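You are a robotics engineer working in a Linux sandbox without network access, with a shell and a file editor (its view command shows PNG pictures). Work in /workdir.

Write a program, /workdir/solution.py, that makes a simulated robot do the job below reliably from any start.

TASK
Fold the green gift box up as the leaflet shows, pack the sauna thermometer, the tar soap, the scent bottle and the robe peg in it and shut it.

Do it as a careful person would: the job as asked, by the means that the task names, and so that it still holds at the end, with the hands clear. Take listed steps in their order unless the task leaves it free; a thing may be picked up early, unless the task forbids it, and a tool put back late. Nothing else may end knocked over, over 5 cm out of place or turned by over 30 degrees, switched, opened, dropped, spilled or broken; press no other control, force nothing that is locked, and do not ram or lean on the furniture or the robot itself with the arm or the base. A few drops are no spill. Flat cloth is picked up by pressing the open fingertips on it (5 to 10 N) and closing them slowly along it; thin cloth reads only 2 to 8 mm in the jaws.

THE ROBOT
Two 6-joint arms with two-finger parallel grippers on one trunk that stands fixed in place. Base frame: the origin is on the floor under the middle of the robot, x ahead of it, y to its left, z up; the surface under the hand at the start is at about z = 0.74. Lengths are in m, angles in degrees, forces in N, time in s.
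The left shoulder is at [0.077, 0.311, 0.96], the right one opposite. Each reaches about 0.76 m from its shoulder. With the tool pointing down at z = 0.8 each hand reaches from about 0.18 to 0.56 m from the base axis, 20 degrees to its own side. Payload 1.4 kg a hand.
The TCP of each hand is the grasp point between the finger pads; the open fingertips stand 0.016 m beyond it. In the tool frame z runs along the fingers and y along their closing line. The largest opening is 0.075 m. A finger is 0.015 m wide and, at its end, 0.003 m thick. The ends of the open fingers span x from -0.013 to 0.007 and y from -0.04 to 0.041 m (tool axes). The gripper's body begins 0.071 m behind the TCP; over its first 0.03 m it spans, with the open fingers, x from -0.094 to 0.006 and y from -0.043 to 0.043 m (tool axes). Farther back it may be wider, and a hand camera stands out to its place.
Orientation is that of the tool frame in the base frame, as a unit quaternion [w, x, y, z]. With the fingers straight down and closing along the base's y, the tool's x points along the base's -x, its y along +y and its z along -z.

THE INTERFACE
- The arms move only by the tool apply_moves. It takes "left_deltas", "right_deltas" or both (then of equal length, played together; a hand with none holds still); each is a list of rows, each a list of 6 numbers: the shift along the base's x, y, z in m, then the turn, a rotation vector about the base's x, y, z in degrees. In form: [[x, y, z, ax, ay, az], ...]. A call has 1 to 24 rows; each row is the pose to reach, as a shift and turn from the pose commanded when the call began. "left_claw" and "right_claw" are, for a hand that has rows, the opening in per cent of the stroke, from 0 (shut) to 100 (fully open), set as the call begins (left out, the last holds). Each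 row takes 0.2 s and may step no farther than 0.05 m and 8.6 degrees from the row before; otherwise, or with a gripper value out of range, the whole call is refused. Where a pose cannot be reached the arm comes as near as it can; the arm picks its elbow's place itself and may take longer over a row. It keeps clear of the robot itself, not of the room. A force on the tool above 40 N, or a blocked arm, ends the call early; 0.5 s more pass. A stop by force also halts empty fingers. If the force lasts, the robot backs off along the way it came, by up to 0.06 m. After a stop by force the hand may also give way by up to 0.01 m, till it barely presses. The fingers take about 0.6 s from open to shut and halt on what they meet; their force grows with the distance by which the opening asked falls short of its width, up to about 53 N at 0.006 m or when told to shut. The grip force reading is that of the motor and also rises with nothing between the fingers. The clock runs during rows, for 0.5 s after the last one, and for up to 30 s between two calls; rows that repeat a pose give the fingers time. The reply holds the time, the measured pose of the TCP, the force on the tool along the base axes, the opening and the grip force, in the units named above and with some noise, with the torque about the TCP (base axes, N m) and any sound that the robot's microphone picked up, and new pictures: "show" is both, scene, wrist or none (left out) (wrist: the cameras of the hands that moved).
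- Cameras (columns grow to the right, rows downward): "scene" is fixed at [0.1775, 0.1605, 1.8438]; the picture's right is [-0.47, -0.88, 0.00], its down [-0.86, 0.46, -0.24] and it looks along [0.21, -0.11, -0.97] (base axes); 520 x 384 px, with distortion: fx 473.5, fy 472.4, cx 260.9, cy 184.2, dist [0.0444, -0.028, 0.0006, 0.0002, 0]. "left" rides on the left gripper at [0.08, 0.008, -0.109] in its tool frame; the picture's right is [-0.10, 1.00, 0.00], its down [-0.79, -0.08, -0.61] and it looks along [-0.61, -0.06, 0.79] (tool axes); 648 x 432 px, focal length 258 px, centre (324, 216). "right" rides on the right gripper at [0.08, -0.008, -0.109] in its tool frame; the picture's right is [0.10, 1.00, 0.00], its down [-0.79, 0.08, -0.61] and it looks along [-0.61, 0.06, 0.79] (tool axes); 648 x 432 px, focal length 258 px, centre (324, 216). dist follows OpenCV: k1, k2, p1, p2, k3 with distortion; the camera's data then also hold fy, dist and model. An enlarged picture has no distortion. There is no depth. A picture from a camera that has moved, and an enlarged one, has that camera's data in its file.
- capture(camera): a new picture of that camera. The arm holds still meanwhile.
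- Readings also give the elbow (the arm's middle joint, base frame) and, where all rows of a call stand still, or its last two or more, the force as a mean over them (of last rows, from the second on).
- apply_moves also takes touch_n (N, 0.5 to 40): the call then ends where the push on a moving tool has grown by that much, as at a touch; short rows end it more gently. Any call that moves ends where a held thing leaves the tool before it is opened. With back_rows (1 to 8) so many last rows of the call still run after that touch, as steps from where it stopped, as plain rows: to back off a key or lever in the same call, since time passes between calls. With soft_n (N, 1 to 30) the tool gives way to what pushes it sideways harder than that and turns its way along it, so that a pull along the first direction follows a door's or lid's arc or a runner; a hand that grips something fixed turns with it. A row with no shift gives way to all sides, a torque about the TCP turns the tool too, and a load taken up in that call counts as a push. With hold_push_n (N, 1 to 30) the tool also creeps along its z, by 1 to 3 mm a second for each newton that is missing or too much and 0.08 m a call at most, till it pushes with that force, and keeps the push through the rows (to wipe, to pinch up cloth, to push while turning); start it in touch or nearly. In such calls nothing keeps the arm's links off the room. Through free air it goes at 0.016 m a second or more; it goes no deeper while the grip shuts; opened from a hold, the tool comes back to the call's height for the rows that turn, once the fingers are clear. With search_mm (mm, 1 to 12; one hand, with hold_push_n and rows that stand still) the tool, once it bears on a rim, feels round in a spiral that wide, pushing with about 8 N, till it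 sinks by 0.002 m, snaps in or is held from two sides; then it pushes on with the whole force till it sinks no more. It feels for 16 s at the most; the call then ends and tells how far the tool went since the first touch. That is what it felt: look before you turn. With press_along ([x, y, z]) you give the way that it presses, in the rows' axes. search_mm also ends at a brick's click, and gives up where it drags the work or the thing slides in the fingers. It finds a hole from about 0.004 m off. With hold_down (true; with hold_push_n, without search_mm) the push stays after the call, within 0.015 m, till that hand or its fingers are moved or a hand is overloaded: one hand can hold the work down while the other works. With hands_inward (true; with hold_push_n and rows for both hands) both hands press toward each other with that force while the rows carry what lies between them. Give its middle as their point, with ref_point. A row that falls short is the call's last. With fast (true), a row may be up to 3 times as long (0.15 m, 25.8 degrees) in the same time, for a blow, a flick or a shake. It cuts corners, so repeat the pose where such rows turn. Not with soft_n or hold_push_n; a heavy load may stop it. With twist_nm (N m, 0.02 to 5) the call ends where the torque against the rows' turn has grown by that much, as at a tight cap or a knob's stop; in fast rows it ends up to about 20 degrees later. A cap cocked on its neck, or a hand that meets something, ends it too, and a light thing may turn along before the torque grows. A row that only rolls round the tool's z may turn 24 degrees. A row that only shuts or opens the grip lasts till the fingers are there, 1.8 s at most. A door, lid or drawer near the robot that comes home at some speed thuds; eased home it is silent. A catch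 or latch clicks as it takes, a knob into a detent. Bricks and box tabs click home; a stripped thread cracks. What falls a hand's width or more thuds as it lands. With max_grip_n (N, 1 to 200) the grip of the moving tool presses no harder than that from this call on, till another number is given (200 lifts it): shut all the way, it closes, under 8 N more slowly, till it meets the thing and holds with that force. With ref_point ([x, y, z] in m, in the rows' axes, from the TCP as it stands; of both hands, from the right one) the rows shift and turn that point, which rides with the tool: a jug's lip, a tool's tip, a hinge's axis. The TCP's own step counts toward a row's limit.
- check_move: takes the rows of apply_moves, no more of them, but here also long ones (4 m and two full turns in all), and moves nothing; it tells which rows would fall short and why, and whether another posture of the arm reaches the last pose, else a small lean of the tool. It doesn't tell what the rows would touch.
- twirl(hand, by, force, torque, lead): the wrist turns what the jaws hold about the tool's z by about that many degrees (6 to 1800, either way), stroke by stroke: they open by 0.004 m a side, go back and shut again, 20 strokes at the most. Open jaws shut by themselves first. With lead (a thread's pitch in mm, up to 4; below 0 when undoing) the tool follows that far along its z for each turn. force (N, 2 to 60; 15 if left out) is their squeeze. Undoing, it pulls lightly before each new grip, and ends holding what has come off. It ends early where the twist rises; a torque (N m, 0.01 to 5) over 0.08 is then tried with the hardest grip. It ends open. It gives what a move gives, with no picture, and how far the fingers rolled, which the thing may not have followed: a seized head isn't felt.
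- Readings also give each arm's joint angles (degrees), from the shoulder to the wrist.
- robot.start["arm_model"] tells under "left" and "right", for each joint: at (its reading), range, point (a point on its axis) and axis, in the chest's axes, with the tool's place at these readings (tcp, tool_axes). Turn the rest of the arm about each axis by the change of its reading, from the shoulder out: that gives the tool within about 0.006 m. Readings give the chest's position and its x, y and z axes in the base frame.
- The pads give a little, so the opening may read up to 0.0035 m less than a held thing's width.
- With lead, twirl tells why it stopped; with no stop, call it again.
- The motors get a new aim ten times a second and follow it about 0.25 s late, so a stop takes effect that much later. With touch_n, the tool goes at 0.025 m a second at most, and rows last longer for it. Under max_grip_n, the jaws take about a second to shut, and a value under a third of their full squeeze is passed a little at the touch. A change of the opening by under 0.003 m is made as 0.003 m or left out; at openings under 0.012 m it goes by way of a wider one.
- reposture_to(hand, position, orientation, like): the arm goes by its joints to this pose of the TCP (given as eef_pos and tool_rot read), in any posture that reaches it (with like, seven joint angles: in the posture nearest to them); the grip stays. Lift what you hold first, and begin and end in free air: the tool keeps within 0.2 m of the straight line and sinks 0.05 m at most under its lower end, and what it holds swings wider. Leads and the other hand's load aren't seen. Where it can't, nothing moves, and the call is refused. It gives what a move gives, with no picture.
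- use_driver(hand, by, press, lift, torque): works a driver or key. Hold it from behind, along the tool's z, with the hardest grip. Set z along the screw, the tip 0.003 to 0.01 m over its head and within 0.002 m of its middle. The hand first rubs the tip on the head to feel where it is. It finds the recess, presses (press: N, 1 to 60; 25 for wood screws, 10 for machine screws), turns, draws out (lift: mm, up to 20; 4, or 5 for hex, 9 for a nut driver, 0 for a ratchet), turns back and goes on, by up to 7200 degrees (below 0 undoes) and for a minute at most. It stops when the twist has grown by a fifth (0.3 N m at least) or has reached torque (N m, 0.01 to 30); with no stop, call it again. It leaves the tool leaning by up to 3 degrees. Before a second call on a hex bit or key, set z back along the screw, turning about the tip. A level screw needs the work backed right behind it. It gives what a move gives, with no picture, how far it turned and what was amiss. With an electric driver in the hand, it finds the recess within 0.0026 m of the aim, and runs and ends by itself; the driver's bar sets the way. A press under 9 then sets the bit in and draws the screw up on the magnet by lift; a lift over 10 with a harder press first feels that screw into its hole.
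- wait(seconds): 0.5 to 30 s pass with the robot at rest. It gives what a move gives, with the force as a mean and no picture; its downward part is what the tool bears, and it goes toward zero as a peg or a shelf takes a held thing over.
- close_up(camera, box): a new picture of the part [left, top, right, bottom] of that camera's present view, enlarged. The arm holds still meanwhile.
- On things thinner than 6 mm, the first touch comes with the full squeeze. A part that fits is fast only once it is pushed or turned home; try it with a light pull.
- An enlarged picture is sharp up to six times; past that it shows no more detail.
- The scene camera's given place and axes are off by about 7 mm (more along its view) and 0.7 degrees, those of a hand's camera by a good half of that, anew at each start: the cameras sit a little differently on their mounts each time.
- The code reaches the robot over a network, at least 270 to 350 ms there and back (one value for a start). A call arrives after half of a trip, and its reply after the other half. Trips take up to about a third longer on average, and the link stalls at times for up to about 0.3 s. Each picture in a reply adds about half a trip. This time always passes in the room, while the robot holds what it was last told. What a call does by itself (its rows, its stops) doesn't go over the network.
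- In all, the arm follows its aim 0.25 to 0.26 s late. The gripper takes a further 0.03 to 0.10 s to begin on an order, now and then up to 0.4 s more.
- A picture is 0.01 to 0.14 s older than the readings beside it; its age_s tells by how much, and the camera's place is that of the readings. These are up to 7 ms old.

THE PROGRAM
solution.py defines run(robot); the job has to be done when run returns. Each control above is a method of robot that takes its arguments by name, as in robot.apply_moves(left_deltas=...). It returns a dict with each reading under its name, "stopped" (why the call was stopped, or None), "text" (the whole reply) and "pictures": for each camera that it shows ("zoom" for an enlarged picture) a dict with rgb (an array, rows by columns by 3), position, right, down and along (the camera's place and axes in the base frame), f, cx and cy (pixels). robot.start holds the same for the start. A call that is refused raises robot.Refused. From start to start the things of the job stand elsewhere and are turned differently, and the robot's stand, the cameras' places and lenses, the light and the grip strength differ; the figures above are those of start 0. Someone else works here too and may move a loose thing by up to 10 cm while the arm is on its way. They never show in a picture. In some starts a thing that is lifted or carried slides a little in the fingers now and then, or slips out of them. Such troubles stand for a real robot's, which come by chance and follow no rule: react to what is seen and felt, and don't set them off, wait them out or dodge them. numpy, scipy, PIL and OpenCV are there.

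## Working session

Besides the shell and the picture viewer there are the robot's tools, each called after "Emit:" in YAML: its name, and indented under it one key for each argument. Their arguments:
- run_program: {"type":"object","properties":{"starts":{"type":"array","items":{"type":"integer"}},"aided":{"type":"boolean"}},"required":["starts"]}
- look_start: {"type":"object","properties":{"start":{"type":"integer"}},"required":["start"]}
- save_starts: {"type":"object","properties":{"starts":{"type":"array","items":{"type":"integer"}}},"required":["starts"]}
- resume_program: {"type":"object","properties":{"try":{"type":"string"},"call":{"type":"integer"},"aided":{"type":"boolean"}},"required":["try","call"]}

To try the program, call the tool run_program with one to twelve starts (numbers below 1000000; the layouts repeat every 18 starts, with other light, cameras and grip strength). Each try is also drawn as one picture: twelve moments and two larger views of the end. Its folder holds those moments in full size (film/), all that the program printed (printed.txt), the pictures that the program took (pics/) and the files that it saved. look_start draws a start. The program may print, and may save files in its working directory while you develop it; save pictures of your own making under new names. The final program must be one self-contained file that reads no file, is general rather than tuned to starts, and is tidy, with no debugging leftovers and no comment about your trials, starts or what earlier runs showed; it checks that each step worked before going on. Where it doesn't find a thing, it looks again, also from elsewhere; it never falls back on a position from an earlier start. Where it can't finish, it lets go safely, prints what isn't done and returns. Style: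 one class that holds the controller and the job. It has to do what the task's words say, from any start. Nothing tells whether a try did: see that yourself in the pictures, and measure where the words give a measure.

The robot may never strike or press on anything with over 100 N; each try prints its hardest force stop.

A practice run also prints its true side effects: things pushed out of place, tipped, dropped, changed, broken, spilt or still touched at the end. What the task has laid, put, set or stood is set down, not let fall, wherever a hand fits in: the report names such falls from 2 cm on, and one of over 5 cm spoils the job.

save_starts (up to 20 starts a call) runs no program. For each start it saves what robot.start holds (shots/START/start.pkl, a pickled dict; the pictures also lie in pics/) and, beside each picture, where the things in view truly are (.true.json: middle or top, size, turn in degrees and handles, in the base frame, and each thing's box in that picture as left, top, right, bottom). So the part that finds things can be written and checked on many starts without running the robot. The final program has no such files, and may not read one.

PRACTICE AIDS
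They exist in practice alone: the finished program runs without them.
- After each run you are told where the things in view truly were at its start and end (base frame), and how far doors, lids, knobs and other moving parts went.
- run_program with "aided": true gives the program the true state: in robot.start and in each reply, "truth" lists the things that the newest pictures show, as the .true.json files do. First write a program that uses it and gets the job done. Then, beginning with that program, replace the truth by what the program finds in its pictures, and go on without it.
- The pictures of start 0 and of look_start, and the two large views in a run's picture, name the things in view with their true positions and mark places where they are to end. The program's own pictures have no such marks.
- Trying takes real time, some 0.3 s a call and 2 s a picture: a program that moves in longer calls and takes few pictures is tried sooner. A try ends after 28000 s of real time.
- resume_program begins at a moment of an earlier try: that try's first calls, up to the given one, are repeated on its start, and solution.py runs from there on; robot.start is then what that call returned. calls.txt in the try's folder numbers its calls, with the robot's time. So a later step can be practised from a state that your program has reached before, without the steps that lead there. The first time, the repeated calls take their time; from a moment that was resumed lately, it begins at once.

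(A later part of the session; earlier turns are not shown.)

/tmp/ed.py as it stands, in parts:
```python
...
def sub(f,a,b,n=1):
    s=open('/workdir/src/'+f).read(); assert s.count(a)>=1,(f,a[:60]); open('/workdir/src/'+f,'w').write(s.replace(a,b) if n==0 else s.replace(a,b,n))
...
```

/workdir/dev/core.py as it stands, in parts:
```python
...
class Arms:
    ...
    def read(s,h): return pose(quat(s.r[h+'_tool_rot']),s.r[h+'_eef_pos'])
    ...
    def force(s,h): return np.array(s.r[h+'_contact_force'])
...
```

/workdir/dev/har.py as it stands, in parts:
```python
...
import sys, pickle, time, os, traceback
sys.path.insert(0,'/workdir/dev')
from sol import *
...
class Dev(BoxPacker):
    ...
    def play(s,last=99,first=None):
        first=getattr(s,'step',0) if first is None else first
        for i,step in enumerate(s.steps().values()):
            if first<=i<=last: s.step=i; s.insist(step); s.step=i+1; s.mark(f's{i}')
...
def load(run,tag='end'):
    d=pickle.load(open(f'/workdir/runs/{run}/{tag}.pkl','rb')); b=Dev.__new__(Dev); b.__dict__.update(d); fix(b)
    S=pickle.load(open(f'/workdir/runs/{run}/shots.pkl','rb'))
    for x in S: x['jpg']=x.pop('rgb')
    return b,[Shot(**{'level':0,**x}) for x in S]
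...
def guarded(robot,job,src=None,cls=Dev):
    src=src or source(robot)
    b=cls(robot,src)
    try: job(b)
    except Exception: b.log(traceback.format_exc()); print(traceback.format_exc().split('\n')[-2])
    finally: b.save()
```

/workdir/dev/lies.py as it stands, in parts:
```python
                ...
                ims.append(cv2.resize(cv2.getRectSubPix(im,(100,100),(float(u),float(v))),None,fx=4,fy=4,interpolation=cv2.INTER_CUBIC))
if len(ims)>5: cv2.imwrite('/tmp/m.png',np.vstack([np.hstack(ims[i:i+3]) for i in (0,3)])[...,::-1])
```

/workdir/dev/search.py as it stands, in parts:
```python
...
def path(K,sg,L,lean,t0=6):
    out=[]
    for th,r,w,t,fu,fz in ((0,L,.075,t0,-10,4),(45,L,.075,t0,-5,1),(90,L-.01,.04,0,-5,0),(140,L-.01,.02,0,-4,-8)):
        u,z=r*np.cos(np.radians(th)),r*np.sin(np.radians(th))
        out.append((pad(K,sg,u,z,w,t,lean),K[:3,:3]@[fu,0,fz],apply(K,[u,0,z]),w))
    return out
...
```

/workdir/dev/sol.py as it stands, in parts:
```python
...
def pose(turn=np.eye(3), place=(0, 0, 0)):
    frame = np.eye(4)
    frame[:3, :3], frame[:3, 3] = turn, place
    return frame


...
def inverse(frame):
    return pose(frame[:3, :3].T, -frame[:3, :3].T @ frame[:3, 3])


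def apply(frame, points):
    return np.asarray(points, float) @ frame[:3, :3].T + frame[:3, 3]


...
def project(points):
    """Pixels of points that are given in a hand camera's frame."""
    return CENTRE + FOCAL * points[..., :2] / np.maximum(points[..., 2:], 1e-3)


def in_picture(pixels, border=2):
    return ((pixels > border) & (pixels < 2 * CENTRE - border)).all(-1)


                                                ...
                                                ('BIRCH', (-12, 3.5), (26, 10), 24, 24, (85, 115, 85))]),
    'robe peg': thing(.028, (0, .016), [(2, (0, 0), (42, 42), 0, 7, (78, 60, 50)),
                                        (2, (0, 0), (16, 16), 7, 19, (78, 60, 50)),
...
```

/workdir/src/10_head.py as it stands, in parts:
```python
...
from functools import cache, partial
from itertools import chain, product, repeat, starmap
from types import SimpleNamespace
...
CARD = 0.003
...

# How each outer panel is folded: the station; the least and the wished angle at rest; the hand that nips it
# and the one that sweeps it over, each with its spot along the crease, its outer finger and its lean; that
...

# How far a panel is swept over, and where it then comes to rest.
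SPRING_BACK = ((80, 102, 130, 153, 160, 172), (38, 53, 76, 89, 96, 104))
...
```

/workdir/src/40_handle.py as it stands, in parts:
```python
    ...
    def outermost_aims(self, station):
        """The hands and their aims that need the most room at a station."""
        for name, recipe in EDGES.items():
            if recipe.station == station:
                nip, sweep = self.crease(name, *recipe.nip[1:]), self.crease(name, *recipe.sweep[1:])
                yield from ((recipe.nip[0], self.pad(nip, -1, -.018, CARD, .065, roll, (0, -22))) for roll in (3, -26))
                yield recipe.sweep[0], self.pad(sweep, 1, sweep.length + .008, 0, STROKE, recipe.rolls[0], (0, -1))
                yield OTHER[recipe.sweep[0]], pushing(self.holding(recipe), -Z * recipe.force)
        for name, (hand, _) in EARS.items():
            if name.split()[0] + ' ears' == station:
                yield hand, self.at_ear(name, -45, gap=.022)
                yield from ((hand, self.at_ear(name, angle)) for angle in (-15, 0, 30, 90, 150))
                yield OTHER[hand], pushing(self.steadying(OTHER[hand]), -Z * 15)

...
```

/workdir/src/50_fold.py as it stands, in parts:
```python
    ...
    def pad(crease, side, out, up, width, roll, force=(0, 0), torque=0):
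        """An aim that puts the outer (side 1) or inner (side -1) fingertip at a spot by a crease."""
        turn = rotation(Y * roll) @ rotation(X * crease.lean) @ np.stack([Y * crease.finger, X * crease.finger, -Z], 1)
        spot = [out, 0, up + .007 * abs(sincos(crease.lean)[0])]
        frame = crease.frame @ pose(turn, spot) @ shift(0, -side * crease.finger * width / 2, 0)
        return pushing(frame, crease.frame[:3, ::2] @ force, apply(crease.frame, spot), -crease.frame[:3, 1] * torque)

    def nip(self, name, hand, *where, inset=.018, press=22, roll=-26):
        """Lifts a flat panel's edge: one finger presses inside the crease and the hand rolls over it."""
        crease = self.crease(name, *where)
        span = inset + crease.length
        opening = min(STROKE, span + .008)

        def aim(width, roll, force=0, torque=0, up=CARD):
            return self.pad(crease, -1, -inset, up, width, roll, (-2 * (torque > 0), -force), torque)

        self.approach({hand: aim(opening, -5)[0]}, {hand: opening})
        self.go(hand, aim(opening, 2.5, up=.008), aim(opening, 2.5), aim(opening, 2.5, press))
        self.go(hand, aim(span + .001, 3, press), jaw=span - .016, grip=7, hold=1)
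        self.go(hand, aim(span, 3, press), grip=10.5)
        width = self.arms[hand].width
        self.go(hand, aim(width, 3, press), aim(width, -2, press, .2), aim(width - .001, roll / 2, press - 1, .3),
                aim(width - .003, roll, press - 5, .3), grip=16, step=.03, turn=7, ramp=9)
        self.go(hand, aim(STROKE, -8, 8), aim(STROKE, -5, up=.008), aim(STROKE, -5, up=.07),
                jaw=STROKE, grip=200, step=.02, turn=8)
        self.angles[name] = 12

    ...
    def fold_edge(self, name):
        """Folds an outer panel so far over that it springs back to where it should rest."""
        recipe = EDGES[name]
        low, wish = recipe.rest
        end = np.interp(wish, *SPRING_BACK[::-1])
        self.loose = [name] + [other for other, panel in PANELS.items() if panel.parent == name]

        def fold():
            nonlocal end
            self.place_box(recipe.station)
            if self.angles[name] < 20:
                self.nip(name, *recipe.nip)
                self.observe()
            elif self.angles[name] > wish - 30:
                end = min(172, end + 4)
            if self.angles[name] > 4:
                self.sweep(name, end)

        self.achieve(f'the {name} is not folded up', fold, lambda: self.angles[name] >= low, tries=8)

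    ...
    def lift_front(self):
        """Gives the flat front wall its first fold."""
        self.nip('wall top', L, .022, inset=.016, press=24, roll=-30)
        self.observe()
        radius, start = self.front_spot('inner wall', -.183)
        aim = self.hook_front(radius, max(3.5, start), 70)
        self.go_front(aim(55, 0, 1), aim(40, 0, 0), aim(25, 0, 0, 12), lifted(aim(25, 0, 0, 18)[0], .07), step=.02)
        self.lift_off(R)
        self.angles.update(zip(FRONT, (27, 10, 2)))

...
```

```bash
cd /workdir; cat src/30_see.py
```

```text
    # ------------------------------------------------------------------ seeing the box

    @staticmethod
    def drawn(view, angles):
        """The mask of the box's green faces in a picture; view is the box frame in the camera's frame."""
        mask, frames = np.zeros((432, 648), np.uint8), list(panel_frames(angles).values())[1:]
        for number in np.argsort([frame[2] @ [*face.mean(0), 1] for frame, (face, _) in zip(frames, POLYGONS)]):
            frame, (face, cuts) = view @ frames[number], POLYGONS[number]
            for corners, colour in ((cuts, 0), (face[None] + Z * CARD * (frame[:3, 2] @ frame[:3, 3] < 0), 1)):
                pixels = np.clip(project(apply(frame, corners)) - .5, -4000, 4000) * 8
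                cv2.fillPoly(mask, pixels.astype(np.int32), colour, shift=3)
        return mask

    @staticmethod
    def rim_pixels(view, angles, numbers, points):
        """Pixels of points on numbered panels, on the faces that are turned to the camera."""
        frames = (view @ np.array(list(panel_frames(angles).values())[1:]))[numbers]
        facing = (frames[:, :3, 2] * frames[:, :3, 3]).sum(1, keepdims=True) < 0
        return project((frames[:, :3, :3] @ (points + facing * Z * CARD)[..., None])[..., 0] + frames[:, :3, 3])

    def outline(self, view, angles):
        """The rim points that lie on the box's outline in a picture, their pixels and outward normals."""
        mask, pixels = self.drawn(view, angles), self.rim_pixels(view, angles, RIM_PANEL, RIM)
        way = self.rim_pixels(view, angles, RIM_PANEL, RIM + RIM_WAY * .001) - pixels
        normals = way[:, ::-1] * [1, -1] / (np.linalg.norm(way, axis=1, keepdims=True) + 1e-9)
        steps = np.array([2.5, 4, 6])[:, None] * normals[:, None]
        ahead, behind = (~sample(mask, pixels[:, None] + sign * steps).any(1) for sign in (1, -1))
        normals[behind] *= -1
        keep = (ahead != behind) & in_picture(pixels) & (np.linalg.norm(way, axis=1) > .15)
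        return RIM_PANEL[keep], RIM[keep], pixels[keep], normals[keep]

    @staticmethod
    def edge_strengths(photo, pixels, normals, steps):
        """How sharply green card gives way to table at each step along the normals."""
        if not hasattr(photo, 'green'):
            photo.green = cv2.GaussianBlur(greenness(photo.rgb), (0, 0), .7)
            photo.red = cv2.GaussianBlur(photo.rgb[..., 0] - photo.rgb[..., 1], (0, 0), .6)
        spots = pixels[:, None] + normals[:, None] * steps[:, None]
        out = normals[:, None]
        rise = sample(photo.red, spots + out) - sample(photo.red, spots - out)
        card = sample(photo.green, spots - 3 * out) > .06
        table = sample(photo.green, spots + 3 * out) < -.02
        return rise * (card & table & in_picture(spots + 3 * out, 1))

    def fit(self, photos, scene, spread, most):
        """Fits the box's outline to photos.

        scene maps the unknowns, which are zero to within spread, to the box frame in each camera's frame
        and to the creases' angles. The outline may be off by most pixels. Gives the unknowns, their
        covariance and the number of points that fit.
        """
        values = np.zeros(len(spread))
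        for reach in (reach for reach in (60, 45, 30, 20, 12, 8, 5, 3, 3) if reach <= most):
            views, angles = scene(values)
            matches = []
            for photo, view in zip(photos, views):
                numbers, points, pixels, normals = self.outline(view, angles)
                steps = np.arange(-reach, reach + .1, .5)
                strength = (self.edge_strengths(photo, pixels, normals, steps) if len(points)
                            else np.zeros((0, len(steps))))
                best = np.clip(strength.argmax(1), 1, len(steps) - 2)
                low, peak, high = (strength[np.arange(len(best)), best + index] for index in (-1, 0, 1))
                offset = steps[best] + np.clip((low - high) / np.minimum(low - 2 * peak + high, -1e-6), -1, 1) / 4
                matches.append([part[peak > 8] for part in (numbers, points, pixels + normals * offset[:, None],
                                                            normals)])

            def misses(guess):
                views, angles = scene(guess)
                return np.concatenate([((target - self.rim_pixels(view, angles, numbers, points)) * normals).sum(1)
                                       for view, (numbers, points, target, normals) in zip(views, matches)])

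            miss = misses(values)
            slopes = np.array([(miss - misses(values + step)) * 100 for step in np.diag(spread) / 100]).T
            for _ in range(4):
                weight = 1 / (1 + (miss / max(.6, reach / 5)) ** 2)
                normal = slopes.T @ (slopes * weight[:, None]) + np.eye(len(spread))
                values = values + spread * np.linalg.solve(normal, slopes.T @ (weight * miss) - values / spread)
                miss = misses(values)
        return values, np.linalg.inv(normal) * np.outer(spread, spread), int((np.abs(miss) < 1).sum())

    def fit_blank(self, photo, box, most=60):
        """Finds the flat blank in the camera's own frame; gives the number of points that fit."""
        guess = inverse(self.camera(photo)) @ box

        def scene(values):
            return [pose(rotation(values[3:]), values[:3]) @ guess], {}

        values, photo.doubt, count = self.fit([photo], scene, np.repeat([.02, 6], 3), most)
        photo.view = scene(values)[0][0]
        return count

    def from_above(self, photo, image, height=0):
        """An image of a photo's size laid out on the table, and which cells it shows."""
        points = apply(inverse(self.camera(photo)), GRID + Z * height)
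        pixels = np.clip(project(points), -99, 999)
        free = sample(self.unhidden(photo), pixels) > 0
        return sample(image, pixels), in_picture(pixels) & free & (points[..., 2] > .05)

    def steep(self, photo):
        """The cells on which a photo looks down steeply."""
        eye = self.camera(photo)[:3, 3]
        return eye[2] - TABLE > .48 * np.linalg.norm(eye - GRID, axis=2)

    def unhidden(self, photo):
        """The mask of the pixels that the hand's own gripper leaves free."""
        if not hasattr(photo, 'free'):
            photo.free = np.ones((432, 648), np.uint8)
            photo.free[305:, 185:490] = 0
            for side in (-1, 1):
                finger = [(x, side * (photo.width / 2 + y), TIP[2, 3] - depth)
                          for depth, thick in ((-.003, .006), (.03, .014), (.05, .024), (.075, .03))
                          for x in (.009, -.009 - 1.2 * depth) for y in (-.003, thick)]
                corners = project(apply(inverse(self.arms[photo.hand].mount), finger))
                cv2.fillConvexPoly(photo.free, cv2.convexHull(corners.astype(np.int32)), 0)
        return photo.free

    def share(self, photos, colour, height=0):
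        """For each cell, in what share of the photos it shows a colour, and in how many it is seen."""
        votes = views = 0
        for photo in photos:
            green, warm = greenness(photo.rgb), warmth(photo.rgb)
            shows = {'green': green > .08, 'white': (np.abs(green) < .08) & (warm < .075),
                     'table': (green < -.015) & (green > -.13) & (warm > .085)}[colour]
            shows, seen = self.from_above(photo, shows.astype(np.float32), height)
            votes, views = votes + shows * seen, views + seen
        return (votes / (views + .5)).astype(np.float32), views

    def find_leaflet(self, photos):
        """The leaflet's frame, or None."""
        rows = [(self.share(photos, colour, apply(LEAFLET_LEAN, [0, 0, up])[2])[0],
                 apply(LEAFLET_LEAN, [[0, y, up] for y in places]) + X * ahead)
                for (ahead, up), colour, places in LEAFLET_ROWS]
        found, best = None, .4 * sum(len(points) for _, points in rows)
        for yaw in np.arange(-90, 91, 1.5):
            score = 0
            for image, points in rows:
                for down, right in apply(pose(rotation(Z * yaw)), points)[:, :2] / CELL:
                    score = score + cv2.warpAffine(image, np.array([[1, 0, -right], [0, 1, -down]]), (400, 250))
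            if score.max() > best:
                found, best = on_table(*GRID.reshape(-1, 3)[score.argmax(), :2], yaw) @ LEAFLET_LEAN, score.max()
        return found

    def map_table(self, photos):
        """Notes for each cell how far it is from anything that is neither table nor the blank."""
        for photo in photos:
            self.bare |= (self.share([photo], 'table')[0] > .4) & self.steep(photo)
        blank = cv2.dilate(self.footprint(self.first_box, {}), np.ones((7, 7)))
        table = ndimage.binary_closing(self.bare | (blank > 0), iterations=2)
        labels = ndimage.label(ndimage.binary_opening(table, iterations=3))[0]
        table = labels == labels[cells(self.first_box[:3, 3])]
        if self.leaflet is not None:
            behind = apply(LEAFLET_LEAN @ inverse(self.leaflet), GRID)
            table &= (behind[..., 0] < 0) | (np.abs(behind[..., 1]) > LEAFLET[1, 1])
        self.room = ndimage.distance_transform_edt(np.pad(ndimage.binary_fill_holes(table), 1))[1:-1, 1:-1] * CELL

    @staticmethod
    def footprint(box, angles, names=PANELS):
        """The cells of the table that these panels cover."""
        mask = np.zeros(GRID.shape[:2], np.uint8)
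        frames = panel_frames(angles)
        for name in names:
            corners = apply(box @ frames[name], np.pad(PANELS[name].outline, ((0, 0), (0, 1))))
            cv2.fillPoly(mask, [np.round((corners - GRID[0, 0])[:, 1::-1] / CELL).astype(np.int32)], 1)
        return mask

    def survey(self, further=False):
        """Photos of the whole table from both hands; further ones are taken from elsewhere."""
        photos = []
        for x, y, yaw, tilt in SURVEYS[further]:
            goals = {hand: tool([x, y * side, TABLE + .26], yaw * side, tilt, yaw * side)
                     for hand, side in SIDE.items()}
            goals = {hand: goal if self.reaches(hand, goal) else self.rest(hand) for hand, goal in goals.items()}
            self.travel(goals, {L: 0, R: 0}, hold=2)
            photos += [self.photo(L), self.photo(R)]
        return photos

    def find_blank(self, photos):
        """The flat blank's pose, or None."""
        evidence = np.sign(self.share(photos, 'green')[0] - self.share(photos, 'table')[0])
        scores = []
        for yaw in range(0, 360, 4):
            mask = self.footprint(on_table(*GRID[125, 200, :2], yaw), {})[35:216, 110:291]
            score = cv2.filter2D(evidence, -1, 2. * mask - cv2.dilate(mask, np.ones((9, 9))))
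            scores.append((score.max() / mask.sum(), yaw, GRID.reshape(-1, 3)[score.argmax()]))
        best = max(scores, key=lambda entry: entry[0])
        other = max((entry for entry in scores if abs((entry[1] - best[1]) % 360 - 180) < 30),
                    key=lambda entry: entry[0])
        found, most = None, 150
        for _, yaw, place in (best, other):
            counts = [self.fit_blank(photo, on_table(*place[:2], yaw)) for photo in photos[:4]]
            if sum(counts) > most:
                most, photo = sum(counts), photos[np.argmax(counts)]
                box = self.camera(photo) @ photo.view
                found = on_table(*box[:2, 3], heading(box[:, 0]))
        return found

    # ------------------------------------------------------------------ calibration

    def sight_fingertips(self, hand):
        """Notes the directions in which the hand's camera sees its open fingertips."""
        arm = self.arms[hand]
        picture = self.robot.close_up(camera=arm.name, box=[216, 130, 432, 274])['pictures']['zoom']
        image = cv2.GaussianBlur(self.straightened(hand, picture), (0, 0), .75)
        centre = np.array([image.shape[1] - picture['cx'] if self.mirrored else picture['cx'], picture['cy']])
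        zoom = picture['f'] / FOCAL
        arm.apexes = np.array([(APEX + Y * arm.width / 2) * [1, side, 1] for side in (-1, 1)])
        arm.sights = []
        for column, row in centre + (project(apply(inverse(arm.mount), arm.apexes)) - CENTRE) * zoom:
            left, top = int(max(0, column - 24 * zoom)), int(max(0, row - 24 * zoom))
            window = image[top:int(row + 34 * zoom), left:int(column + 24 * zoom)]
            grey = (np.abs(greenness(window)) < .09) & (window[..., 1] < 1.45 * arm.white[1] + 12)
            labels = ndimage.label(ndimage.binary_opening(grey, np.ones((3, 3))))[0]
            rows, columns = np.nonzero(labels == np.bincount(labels[-1], labels[-1] > 0).argmax())
            apex = [left + columns[rows < rows.min() + 2.5 * zoom].mean() + .5, top + rows.min()]
            arm.sights.append((apex - centre) / zoom + CENTRE)

    def blank_photos(self, hand, count, chance):
        """Photos of the flat blank from varied postures of one arm."""
        photos, side = [], SIDE[hand]
        spots = (tool(apply(self.box, [0, y, .07]), -60 * side, tilt, -60 * side)
                 for tilt in (0, 20, 40) for y in (.07, .15, 0, .22, -.05, .28))
        self.travel({hand: next((spot for spot in spots if self.reaches(hand, spot, .03)), self.rest(hand))},
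                    {hand: STROKE}, hold=2)
        self.sight_fingertips(hand)
        for _ in range(3000):
            place = apply(self.box, chance.uniform([-.13, -.12, .07], [.13, .22, .13]))
            goal = tool(place, chance.uniform(-135, 45) * side, chance.uniform(0, 35), chance.uniform(0, 360))
            if place[1] * side < -.12 or not self.reaches(hand, goal, .035):
                continue
            view = inverse(goal @ inverse(TIP) @ self.arms[hand].mount) @ self.box
            pixels = self.outline(view, {})[2]
            if (pixels[:, 1] < 230).sum() < 170:
                continue
            if self.attempt(partial(self.travel, {hand: goal}, {hand: 0}, hold=2)):
                photos.append(self.photo(hand))
            if len(photos) == count:
                break
        self.park(hand)
        return photos

    def calibrate(self, photos, most):
        """Finds the joints' offsets, the cameras' mounts, the arms' bases and the blank's pose.

        Gives how many of the photos then agree.
        """
        box = self.box
        photos = [photo for photo in photos if self.fit_blank(photo, box, most) > 80]
        spread = np.r_[np.tile(np.repeat([2.5, .0045, .45, .005], [6, 3, 3, 3]), 2), .05, .05, 10]
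        least = np.diag(np.repeat([.0005, .09], 3) ** 2)
        whiten = [np.linalg.inv(np.linalg.cholesky(.3 * photo.doubt + least)) for photo in photos]

        def misses(scaled):
            values = scaled * spread
            self.box = box @ pose(rotation(Z * values[32]), (*values[30:32], 0))
            parts = [scaled]
            for hand, own in ((L, values[:15]), (R, values[15:30])):
                arm = self.arms[hand]
                arm.joints = arm.joints + own[:6] - arm.offset
                arm.offset, arm.base = own[:6], shift(*own[12:])
                arm.mount = MOUNT[hand] @ pose(rotation(own[9:12]), own[6:9])
                parts.append((project(apply(inverse(arm.mount), arm.apexes)) - arm.sights).ravel() / .26)
            for photo, weights in zip(photos, whiten):
                error = photo.view @ inverse(self.box) @ self.camera(photo)
                parts.append(weights @ np.r_[error[:3, 3], rotvec(error)])
            return np.concatenate(parts)

        def slopes(scaled):
            return np.array([misses(scaled + step) - misses(scaled - step) for step in np.eye(33) * .01]).T / .02

        best = least_squares(misses, np.zeros(33), slopes, loss='soft_l1', max_nfev=40)
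        errors = np.abs(misses(best.x)[41:]).reshape(-1, 6).max(1)
        return (errors < 10).sum()

    # ------------------------------------------------------------------ following the box

    def evidence(self, photo):
        """For each pixel, from 1 for green card to -1 for anything else; grippers count as 0."""
        green, dark = greenness(photo.rgb), photo.rgb[..., 1] < 1.6 * self.arms[photo.hand].white[1]
        gripper = (np.abs(green) < .05) & (warmth(photo.rgb) < .04) & dark
        green = np.clip((green - .04) / .06, -1, 1)
        grown = cv2.dilate(green, cv2.getStructuringElement(cv2.MORPH_CROSS, (3, 3)))
        return (green + grown) / 2 * self.unhidden(photo) * ~gripper

    def measure(self, photos, names):
        """Notes the box's pose and the angles of the named creases."""
        views = [inverse(self.camera(photo)) @ self.box for photo in photos]
        evidence = list(map(self.evidence, photos))
        first, ways = np.array([0., 0, 0] + [self.angles[name] for name in names]), np.eye(3 + len(names))
        trades = [ways[3 + names.index(PANELS[name].parent)] - 1.3 * way for name, way in zip(names, ways[3:])
                  if PANELS[name].parent in names and 'ear' not in name]

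        def state(values):
            move = pose(rotation(Z * values[2] / 2.5), (*values[:2] / 1000, 0))
            return move, {**self.angles, **dict(zip(names, values[3:]))}

        def cover(values):
            move, angles = state(values)
            return (sum(image[self.drawn(view @ move, angles) > 0].sum() for view, image in zip(views, evidence))
                    - 15 * np.sqrt(np.abs(values - first)).sum())

        def climb(values, steps, ways):
            best = cover(values)
            for step, way, sign in product(steps, ways, (1, -1)):
                while (better := cover(values + sign * step * way)) > best:
                    values, best = values + sign * step * way, better
            return values

        def scene(changes):
            move, angles = state(values + changes[:len(values)])
            slips = changes[len(values):].reshape(-1, 6)
            return [pose(rotation(slip[3:]), slip[:3]) @ view @ move for slip, view in zip(slips, views)], angles

        def scan(values, *groups):
            chosen = [np.isin(['x', 'y', 'yaw', *names], group) for group in groups]
            if np.sum(chosen) < sum(map(len, groups)):
                return values
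            angles = product(range(-48 * (groups[0][0] in EARS), 126, 6 * len(groups)), repeat=len(groups))
            return max([values] + [np.select(chosen, choice, values) for choice in angles], key=cover)

        def settle(values):
            for _ in range(2):
                values = climb(values, (24, 12, 6, 3), ways[:3])
                for groups in (*CHAINS, *([[name]] for name in names)):
                    values = scan(values, *groups)
                values = climb(values, (8, 4, 2), [*ways, *trades])
            return values

        starts = np.unique([first, *(scan(first, *groups) for groups in CHAINS)], axis=0)
        values = max(map(settle, starts), key=cover)
        spread = np.r_[np.full(len(values), 4.), np.tile(np.repeat([.0007, .15], 3), len(photos))]
        move, self.angles = state(values + self.fit(photos, scene, spread, 8)[0][:len(values)])
        self.box = self.box @ move

    def check_box(self, hand):
        """Makes sure that the box still lies where it was last seen."""
        before = self.box
        self.measure([self.photo(hand)], ())
        seen, self.box = self.box, before
        if apart(before, seen)[0] > .015:
            raise RuntimeError('the box is not where it was')

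    def observe(self):
        """Looks at the box with both hands and notes its pose and its creases' angles."""
        def view(hand, x, y, yaws):
            views = (self.over_box([x, y + out * SIDE[hand], up], -yaw * SIDE[hand])
                     for out in (0, .04, -.04, .08, .12) for up in (.17, .14) for yaw in yaws)
            return next((view for view in views if self.reaches(hand, view, .02)), self.rest(hand))

        upright, raised = self.angles['front wall'] > 70, 'lid' in self.loose
        ears = any(name in EARS for name in self.loose)
        self.travel({L: view(L, 0, -.04 if upright and not raised else -.12, (80, 50)),
                     R: view(R, 0, .34 if raised else .22 if ears else .26, (80, 50))},
                    dict.fromkeys(SIDE, 0 if ears else STROKE), hold=2)
        photos = [self.photo(L), self.photo(R)]
        if 'wall top' in self.loose:
            self.travel({L: view(L, .05, .01, (0, 20))}, hold=2)
            photos.append(self.photo(L))
        self.measure(photos, self.loose)
```

```bash
cd /workdir; cat > /tmp/v.py <<'E'
import sys; sys.path.insert(0,'/workdir/dev')
from har import *
b,S=load('132_start339')
S=[s for s in S if s.n>=610]
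ims=[]
for s in S:
    t=s.truth['robe peg']; P=np.array(t['centre'])
    T=b.W@b.flip@pose(place=P)
    px=project(apply(inverse(s.cam),T[:3,3]))
    if in_picture(px,10) and len(ims)<12:
        im=cv2.copyMakeBorder(s.rgb,60,60,60,60,cv2.BORDER_CONSTANT); x,y=px.astype(int)+60
        c=cv2.resize(im[y-60:y+60,x-60:x+60],(300,300)); cv2.putText(c,str(s.n),(5,20),0,.7,(255,255,0),2); ims.append(c)
print(t)
ims+= [ims[0]*0]*(12-len(ims))
cv2.imwrite('/tmp/m.png',np.vstack([np.hstack(ims[i:i+4]) for i in (0,4,8)])[...,::-1])
E
OMP_NUM_THREADS=1 timeout 100 python3 /tmp/v.py
```

```text
{'name': 'robe peg', 'centre': [0.483, -0.216, 0.755], 'size': [0.042, 0.042, 0.031], 'yaw': 133.0, 'tilt': 0, 'foot_top_z': [0.74, 0.771]}[ WARN:0@0.840] global loadsave.cpp:1063 imwrite_ Unsupported depth image for selected encoder is fallbacked to CV_8U.
```

View /tmp/m.png

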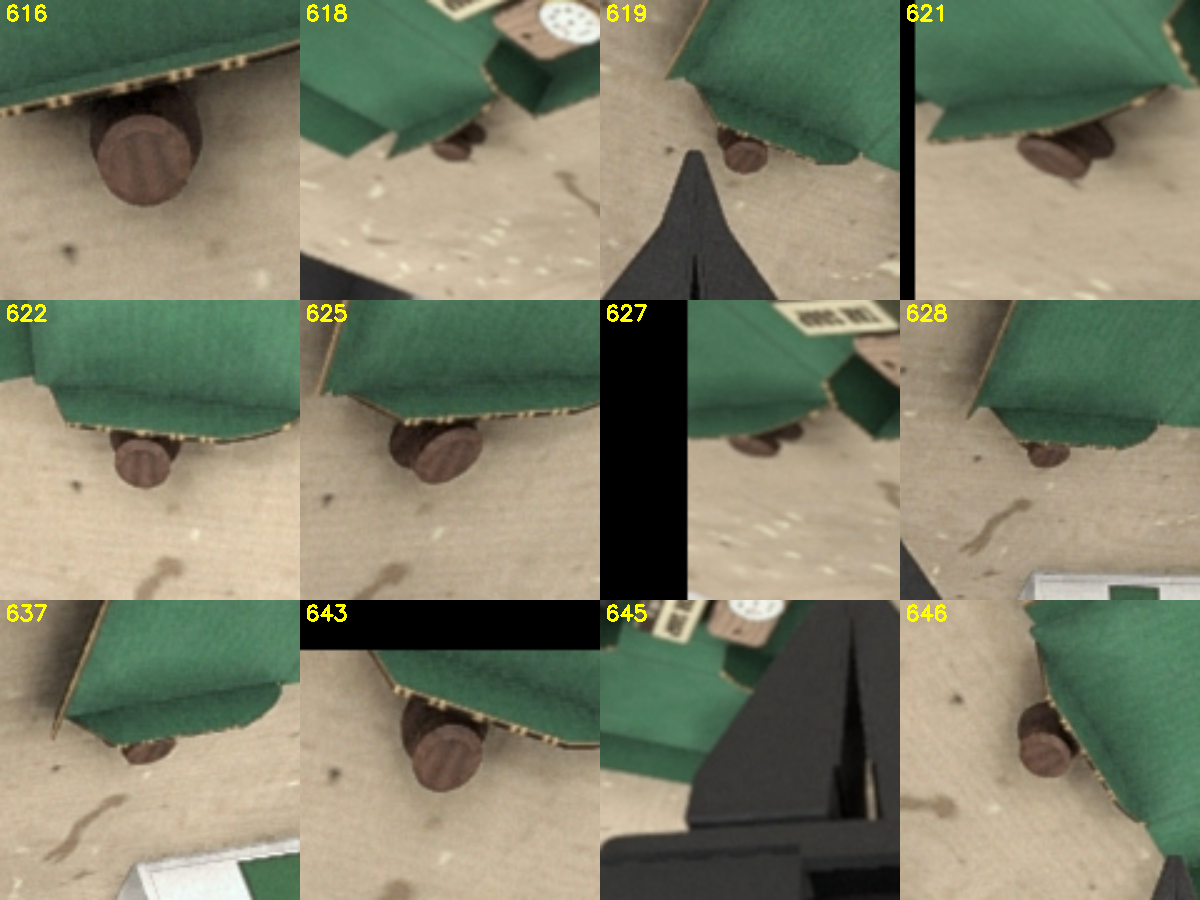

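```bash
cd /workdir; cp -r src bak/src_0120; cat dev/mk.py; cat dev/ed.py; cat tools/sm; cat runs/124_start*/solution.py 2>/dev/null | head -12; ls runs | awk -F_ '{print $1}' | uniq -c | tail -12
```

```text
"""mk.py [final]: joins src/*.py into dev/sol.py (with logging hooks; and solution.py without them if final)"""
import glob,sys
s=''.join(open(f).read() for f in sorted(glob.glob('/workdir/src/*.py')))
if len(sys.argv)>1: open('/workdir/solution.py','w').write(s)
for a,b in (("        return (errors < 10).sum()","self.last_errors = errors; "),
            ("        if score < .68:","self.last_score = score\n        "),
            ("        return np.r_[seen[:2] - due[:2, 3], 0]","self.last_score = score; ")):
    assert a in s,a
    s=s.replace(a,a[:8]+b+a[8:])
open('/workdir/dev/sol.py','w').write(s)
import re
def sub(f,a,b,n=1):
    s=open('/workdir/src/'+f).read(); assert s.count(a)>=1,(f,a[:60]); open('/workdir/src/'+f,'w').write(s.replace(a,b) if n==0 else s.replace(a,b,n))
def method(f,name,new):
    s=open('/workdir/src/'+f).read()
    m=re.search(r'^(    @\w+\n)?    def '+name+r'\(.*?(?=^\n    (@|def |# ---)|\Z)',s,re.S|re.M); assert m,name
    new=new.strip('\n')+'\n' if new.strip() else ''
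    rest=s[m.end():]
    if not new and rest.startswith('\n'): rest=rest[1:]
    open('/workdir/src/'+f,'w').write(s[:m.start()]+new+rest)
#!/bin/bash
# sm [run prefix] : one-glance summary
r=${1:-$(ls /workdir/runs | tail -1 | cut -c1-3)}
for d in /workdir/runs/${r}*; do echo "== $(basename $d) $(grep MARK $d/log.txt | sed 's/\[\([0-9]*\) .*MARK \(.*\)/\2@\1/' | tr '\n' ' ')"; grep "TROUBLE\|Unfinished\|Error\|thud\|crack" $d/log.txt | grep -v "^  " | sed 's/achieve:[0-9]*>//g; s/attempt:[0-9]*>//g; s/<lambda>:[0-9]*>//g; s/>go:[0-9]*//; s/>move:[0-9]*>send:[0-9]*//; s/; the commanded pose is now the measured one//' | cut -c1-${W:-170} | head -${N:-8}; done
import sys; sys.path.insert(0,'/workdir/dev')
from har import *
def run(robot): guarded(robot, lambda b:b.play())
import sys; sys.path.insert(0,'/workdir/dev')
from har import *
def run(robot): guarded(robot, lambda b:b.play())
import sys; sys.path.insert(0,'/workdir/dev')
from har import *
def run(robot): guarded(robot, lambda b:b.play())
import sys; sys.path.insert(0,'/workdir/dev')
from har import *
def run(robot): guarded(robot, lambda b:b.play())
     10 122
      1 123
     10 124
     10 125
      1 126
     10 127
      8 128
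     10 129
     10 130
      1 131
     10 132
      1 133
```

```bash
cd /workdir; cat > /tmp/e.py <<'E'
import sys; sys.path.insert(0,'/workdir/dev')
from ed import *
sub('10_head.py',"from itertools import chain, product, repeat, starmap","from itertools import chain, cycle, product, repeat, starmap")
s=open('/workdir/src/10_head.py').read()
a=s.index("# How each outer panel is folded"); b=s.index("# How far a panel is swept over")
s=s[:a]+'''# How each outer panel is folded: the station; the least and the wished angle at rest; the press of the nip; the
# hand that nips and the one that sweeps it over, each with its spot along the crease, its outer finger and its
# lean; the latter's first and last roll and its last push; the other hand's spot, pose (yaw, tilt, toward) and force.
Edge = namedtuple('Edge', 'station rest press nip sweep rolls push spot hold force')
EDGES = {
    'far side': Edge('far side', (84, 95), 22, (L, -.045, 1, 0), (L, -.045, 1, -17), (8, 0), 17,
                     (.02, .018), (-55, 33, 80), 20),
    'near side': Edge('near side', (84, 95), 20, (R, .03, 1, 0), (L, -.01, -1, 10), (8, 22), 17,
                      (-.04, .02), (40, 33, 95), 20),
    'far wing': Edge('far wing', (93, 99), 22, (L, .2, 1, 0), (L, .198, 1, -17), (8, 0), 6,
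                     (.019, .258), (-62, 27, 80), 20),
    'near wing': Edge('near wing', (93, 97), 19, (R, .2, 1, 0), (L, .195, -1, 20), (8, 22), 6,
                      (-.015, .26), (-10, 35, 78), 18),
    'flap': Edge('near wing', (42, 50), 22, (R, 0, -1, 0), (R, 0, -1, 0), (12, 0), 4, (0, .185), (0, 35, -90), 18)}

'''+s[b:]
open('/workdir/src/10_head.py','w').write(s)
sub('50_fold.py',"def nip(self, name, hand, *where, inset=.018, press=22, roll=-26):","def nip(self, name, hand, *where, press, inset=.018, roll=-26):")
sub('50_fold.py',"""        end = np.interp(wish, *SPRING_BACK[::-1])
""","""        end, easings = np.interp(wish, *SPRING_BACK[::-1]), cycle((0, 2, 4))
""")
sub('50_fold.py',"self.nip(name, *recipe.nip)","self.nip(name, *recipe.nip, press=recipe.press - next(easings))")
sub('50_fold.py',"inset=.016, press=24, roll=-30","press=24, inset=.016, roll=-30")
sub('40_handle.py',"""                yield from ((recipe.nip[0], self.pad(nip, -1, -.018, CARD, .065, roll, (0, -22))) for roll in (3, -26))
""","""                for roll in (3, -26):
                    yield recipe.nip[0], self.pad(nip, -1, -.018, CARD, .065, roll, (0, -22))
""") if False else None
E
python3 /tmp/e.py; python3 dev/mk.py; awk 'length>120' src/*.py; cat > solution.py <<'E'
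import sys; sys.path.insert(0,'/workdir/dev')
from har import *
def run(robot): guarded(robot, lambda b:b.play())
E
cp solution.py dev/full_run.py; python3 -c "import sys; sys.path.insert(0,'dev'); import har"
```

```text
(no output)
```

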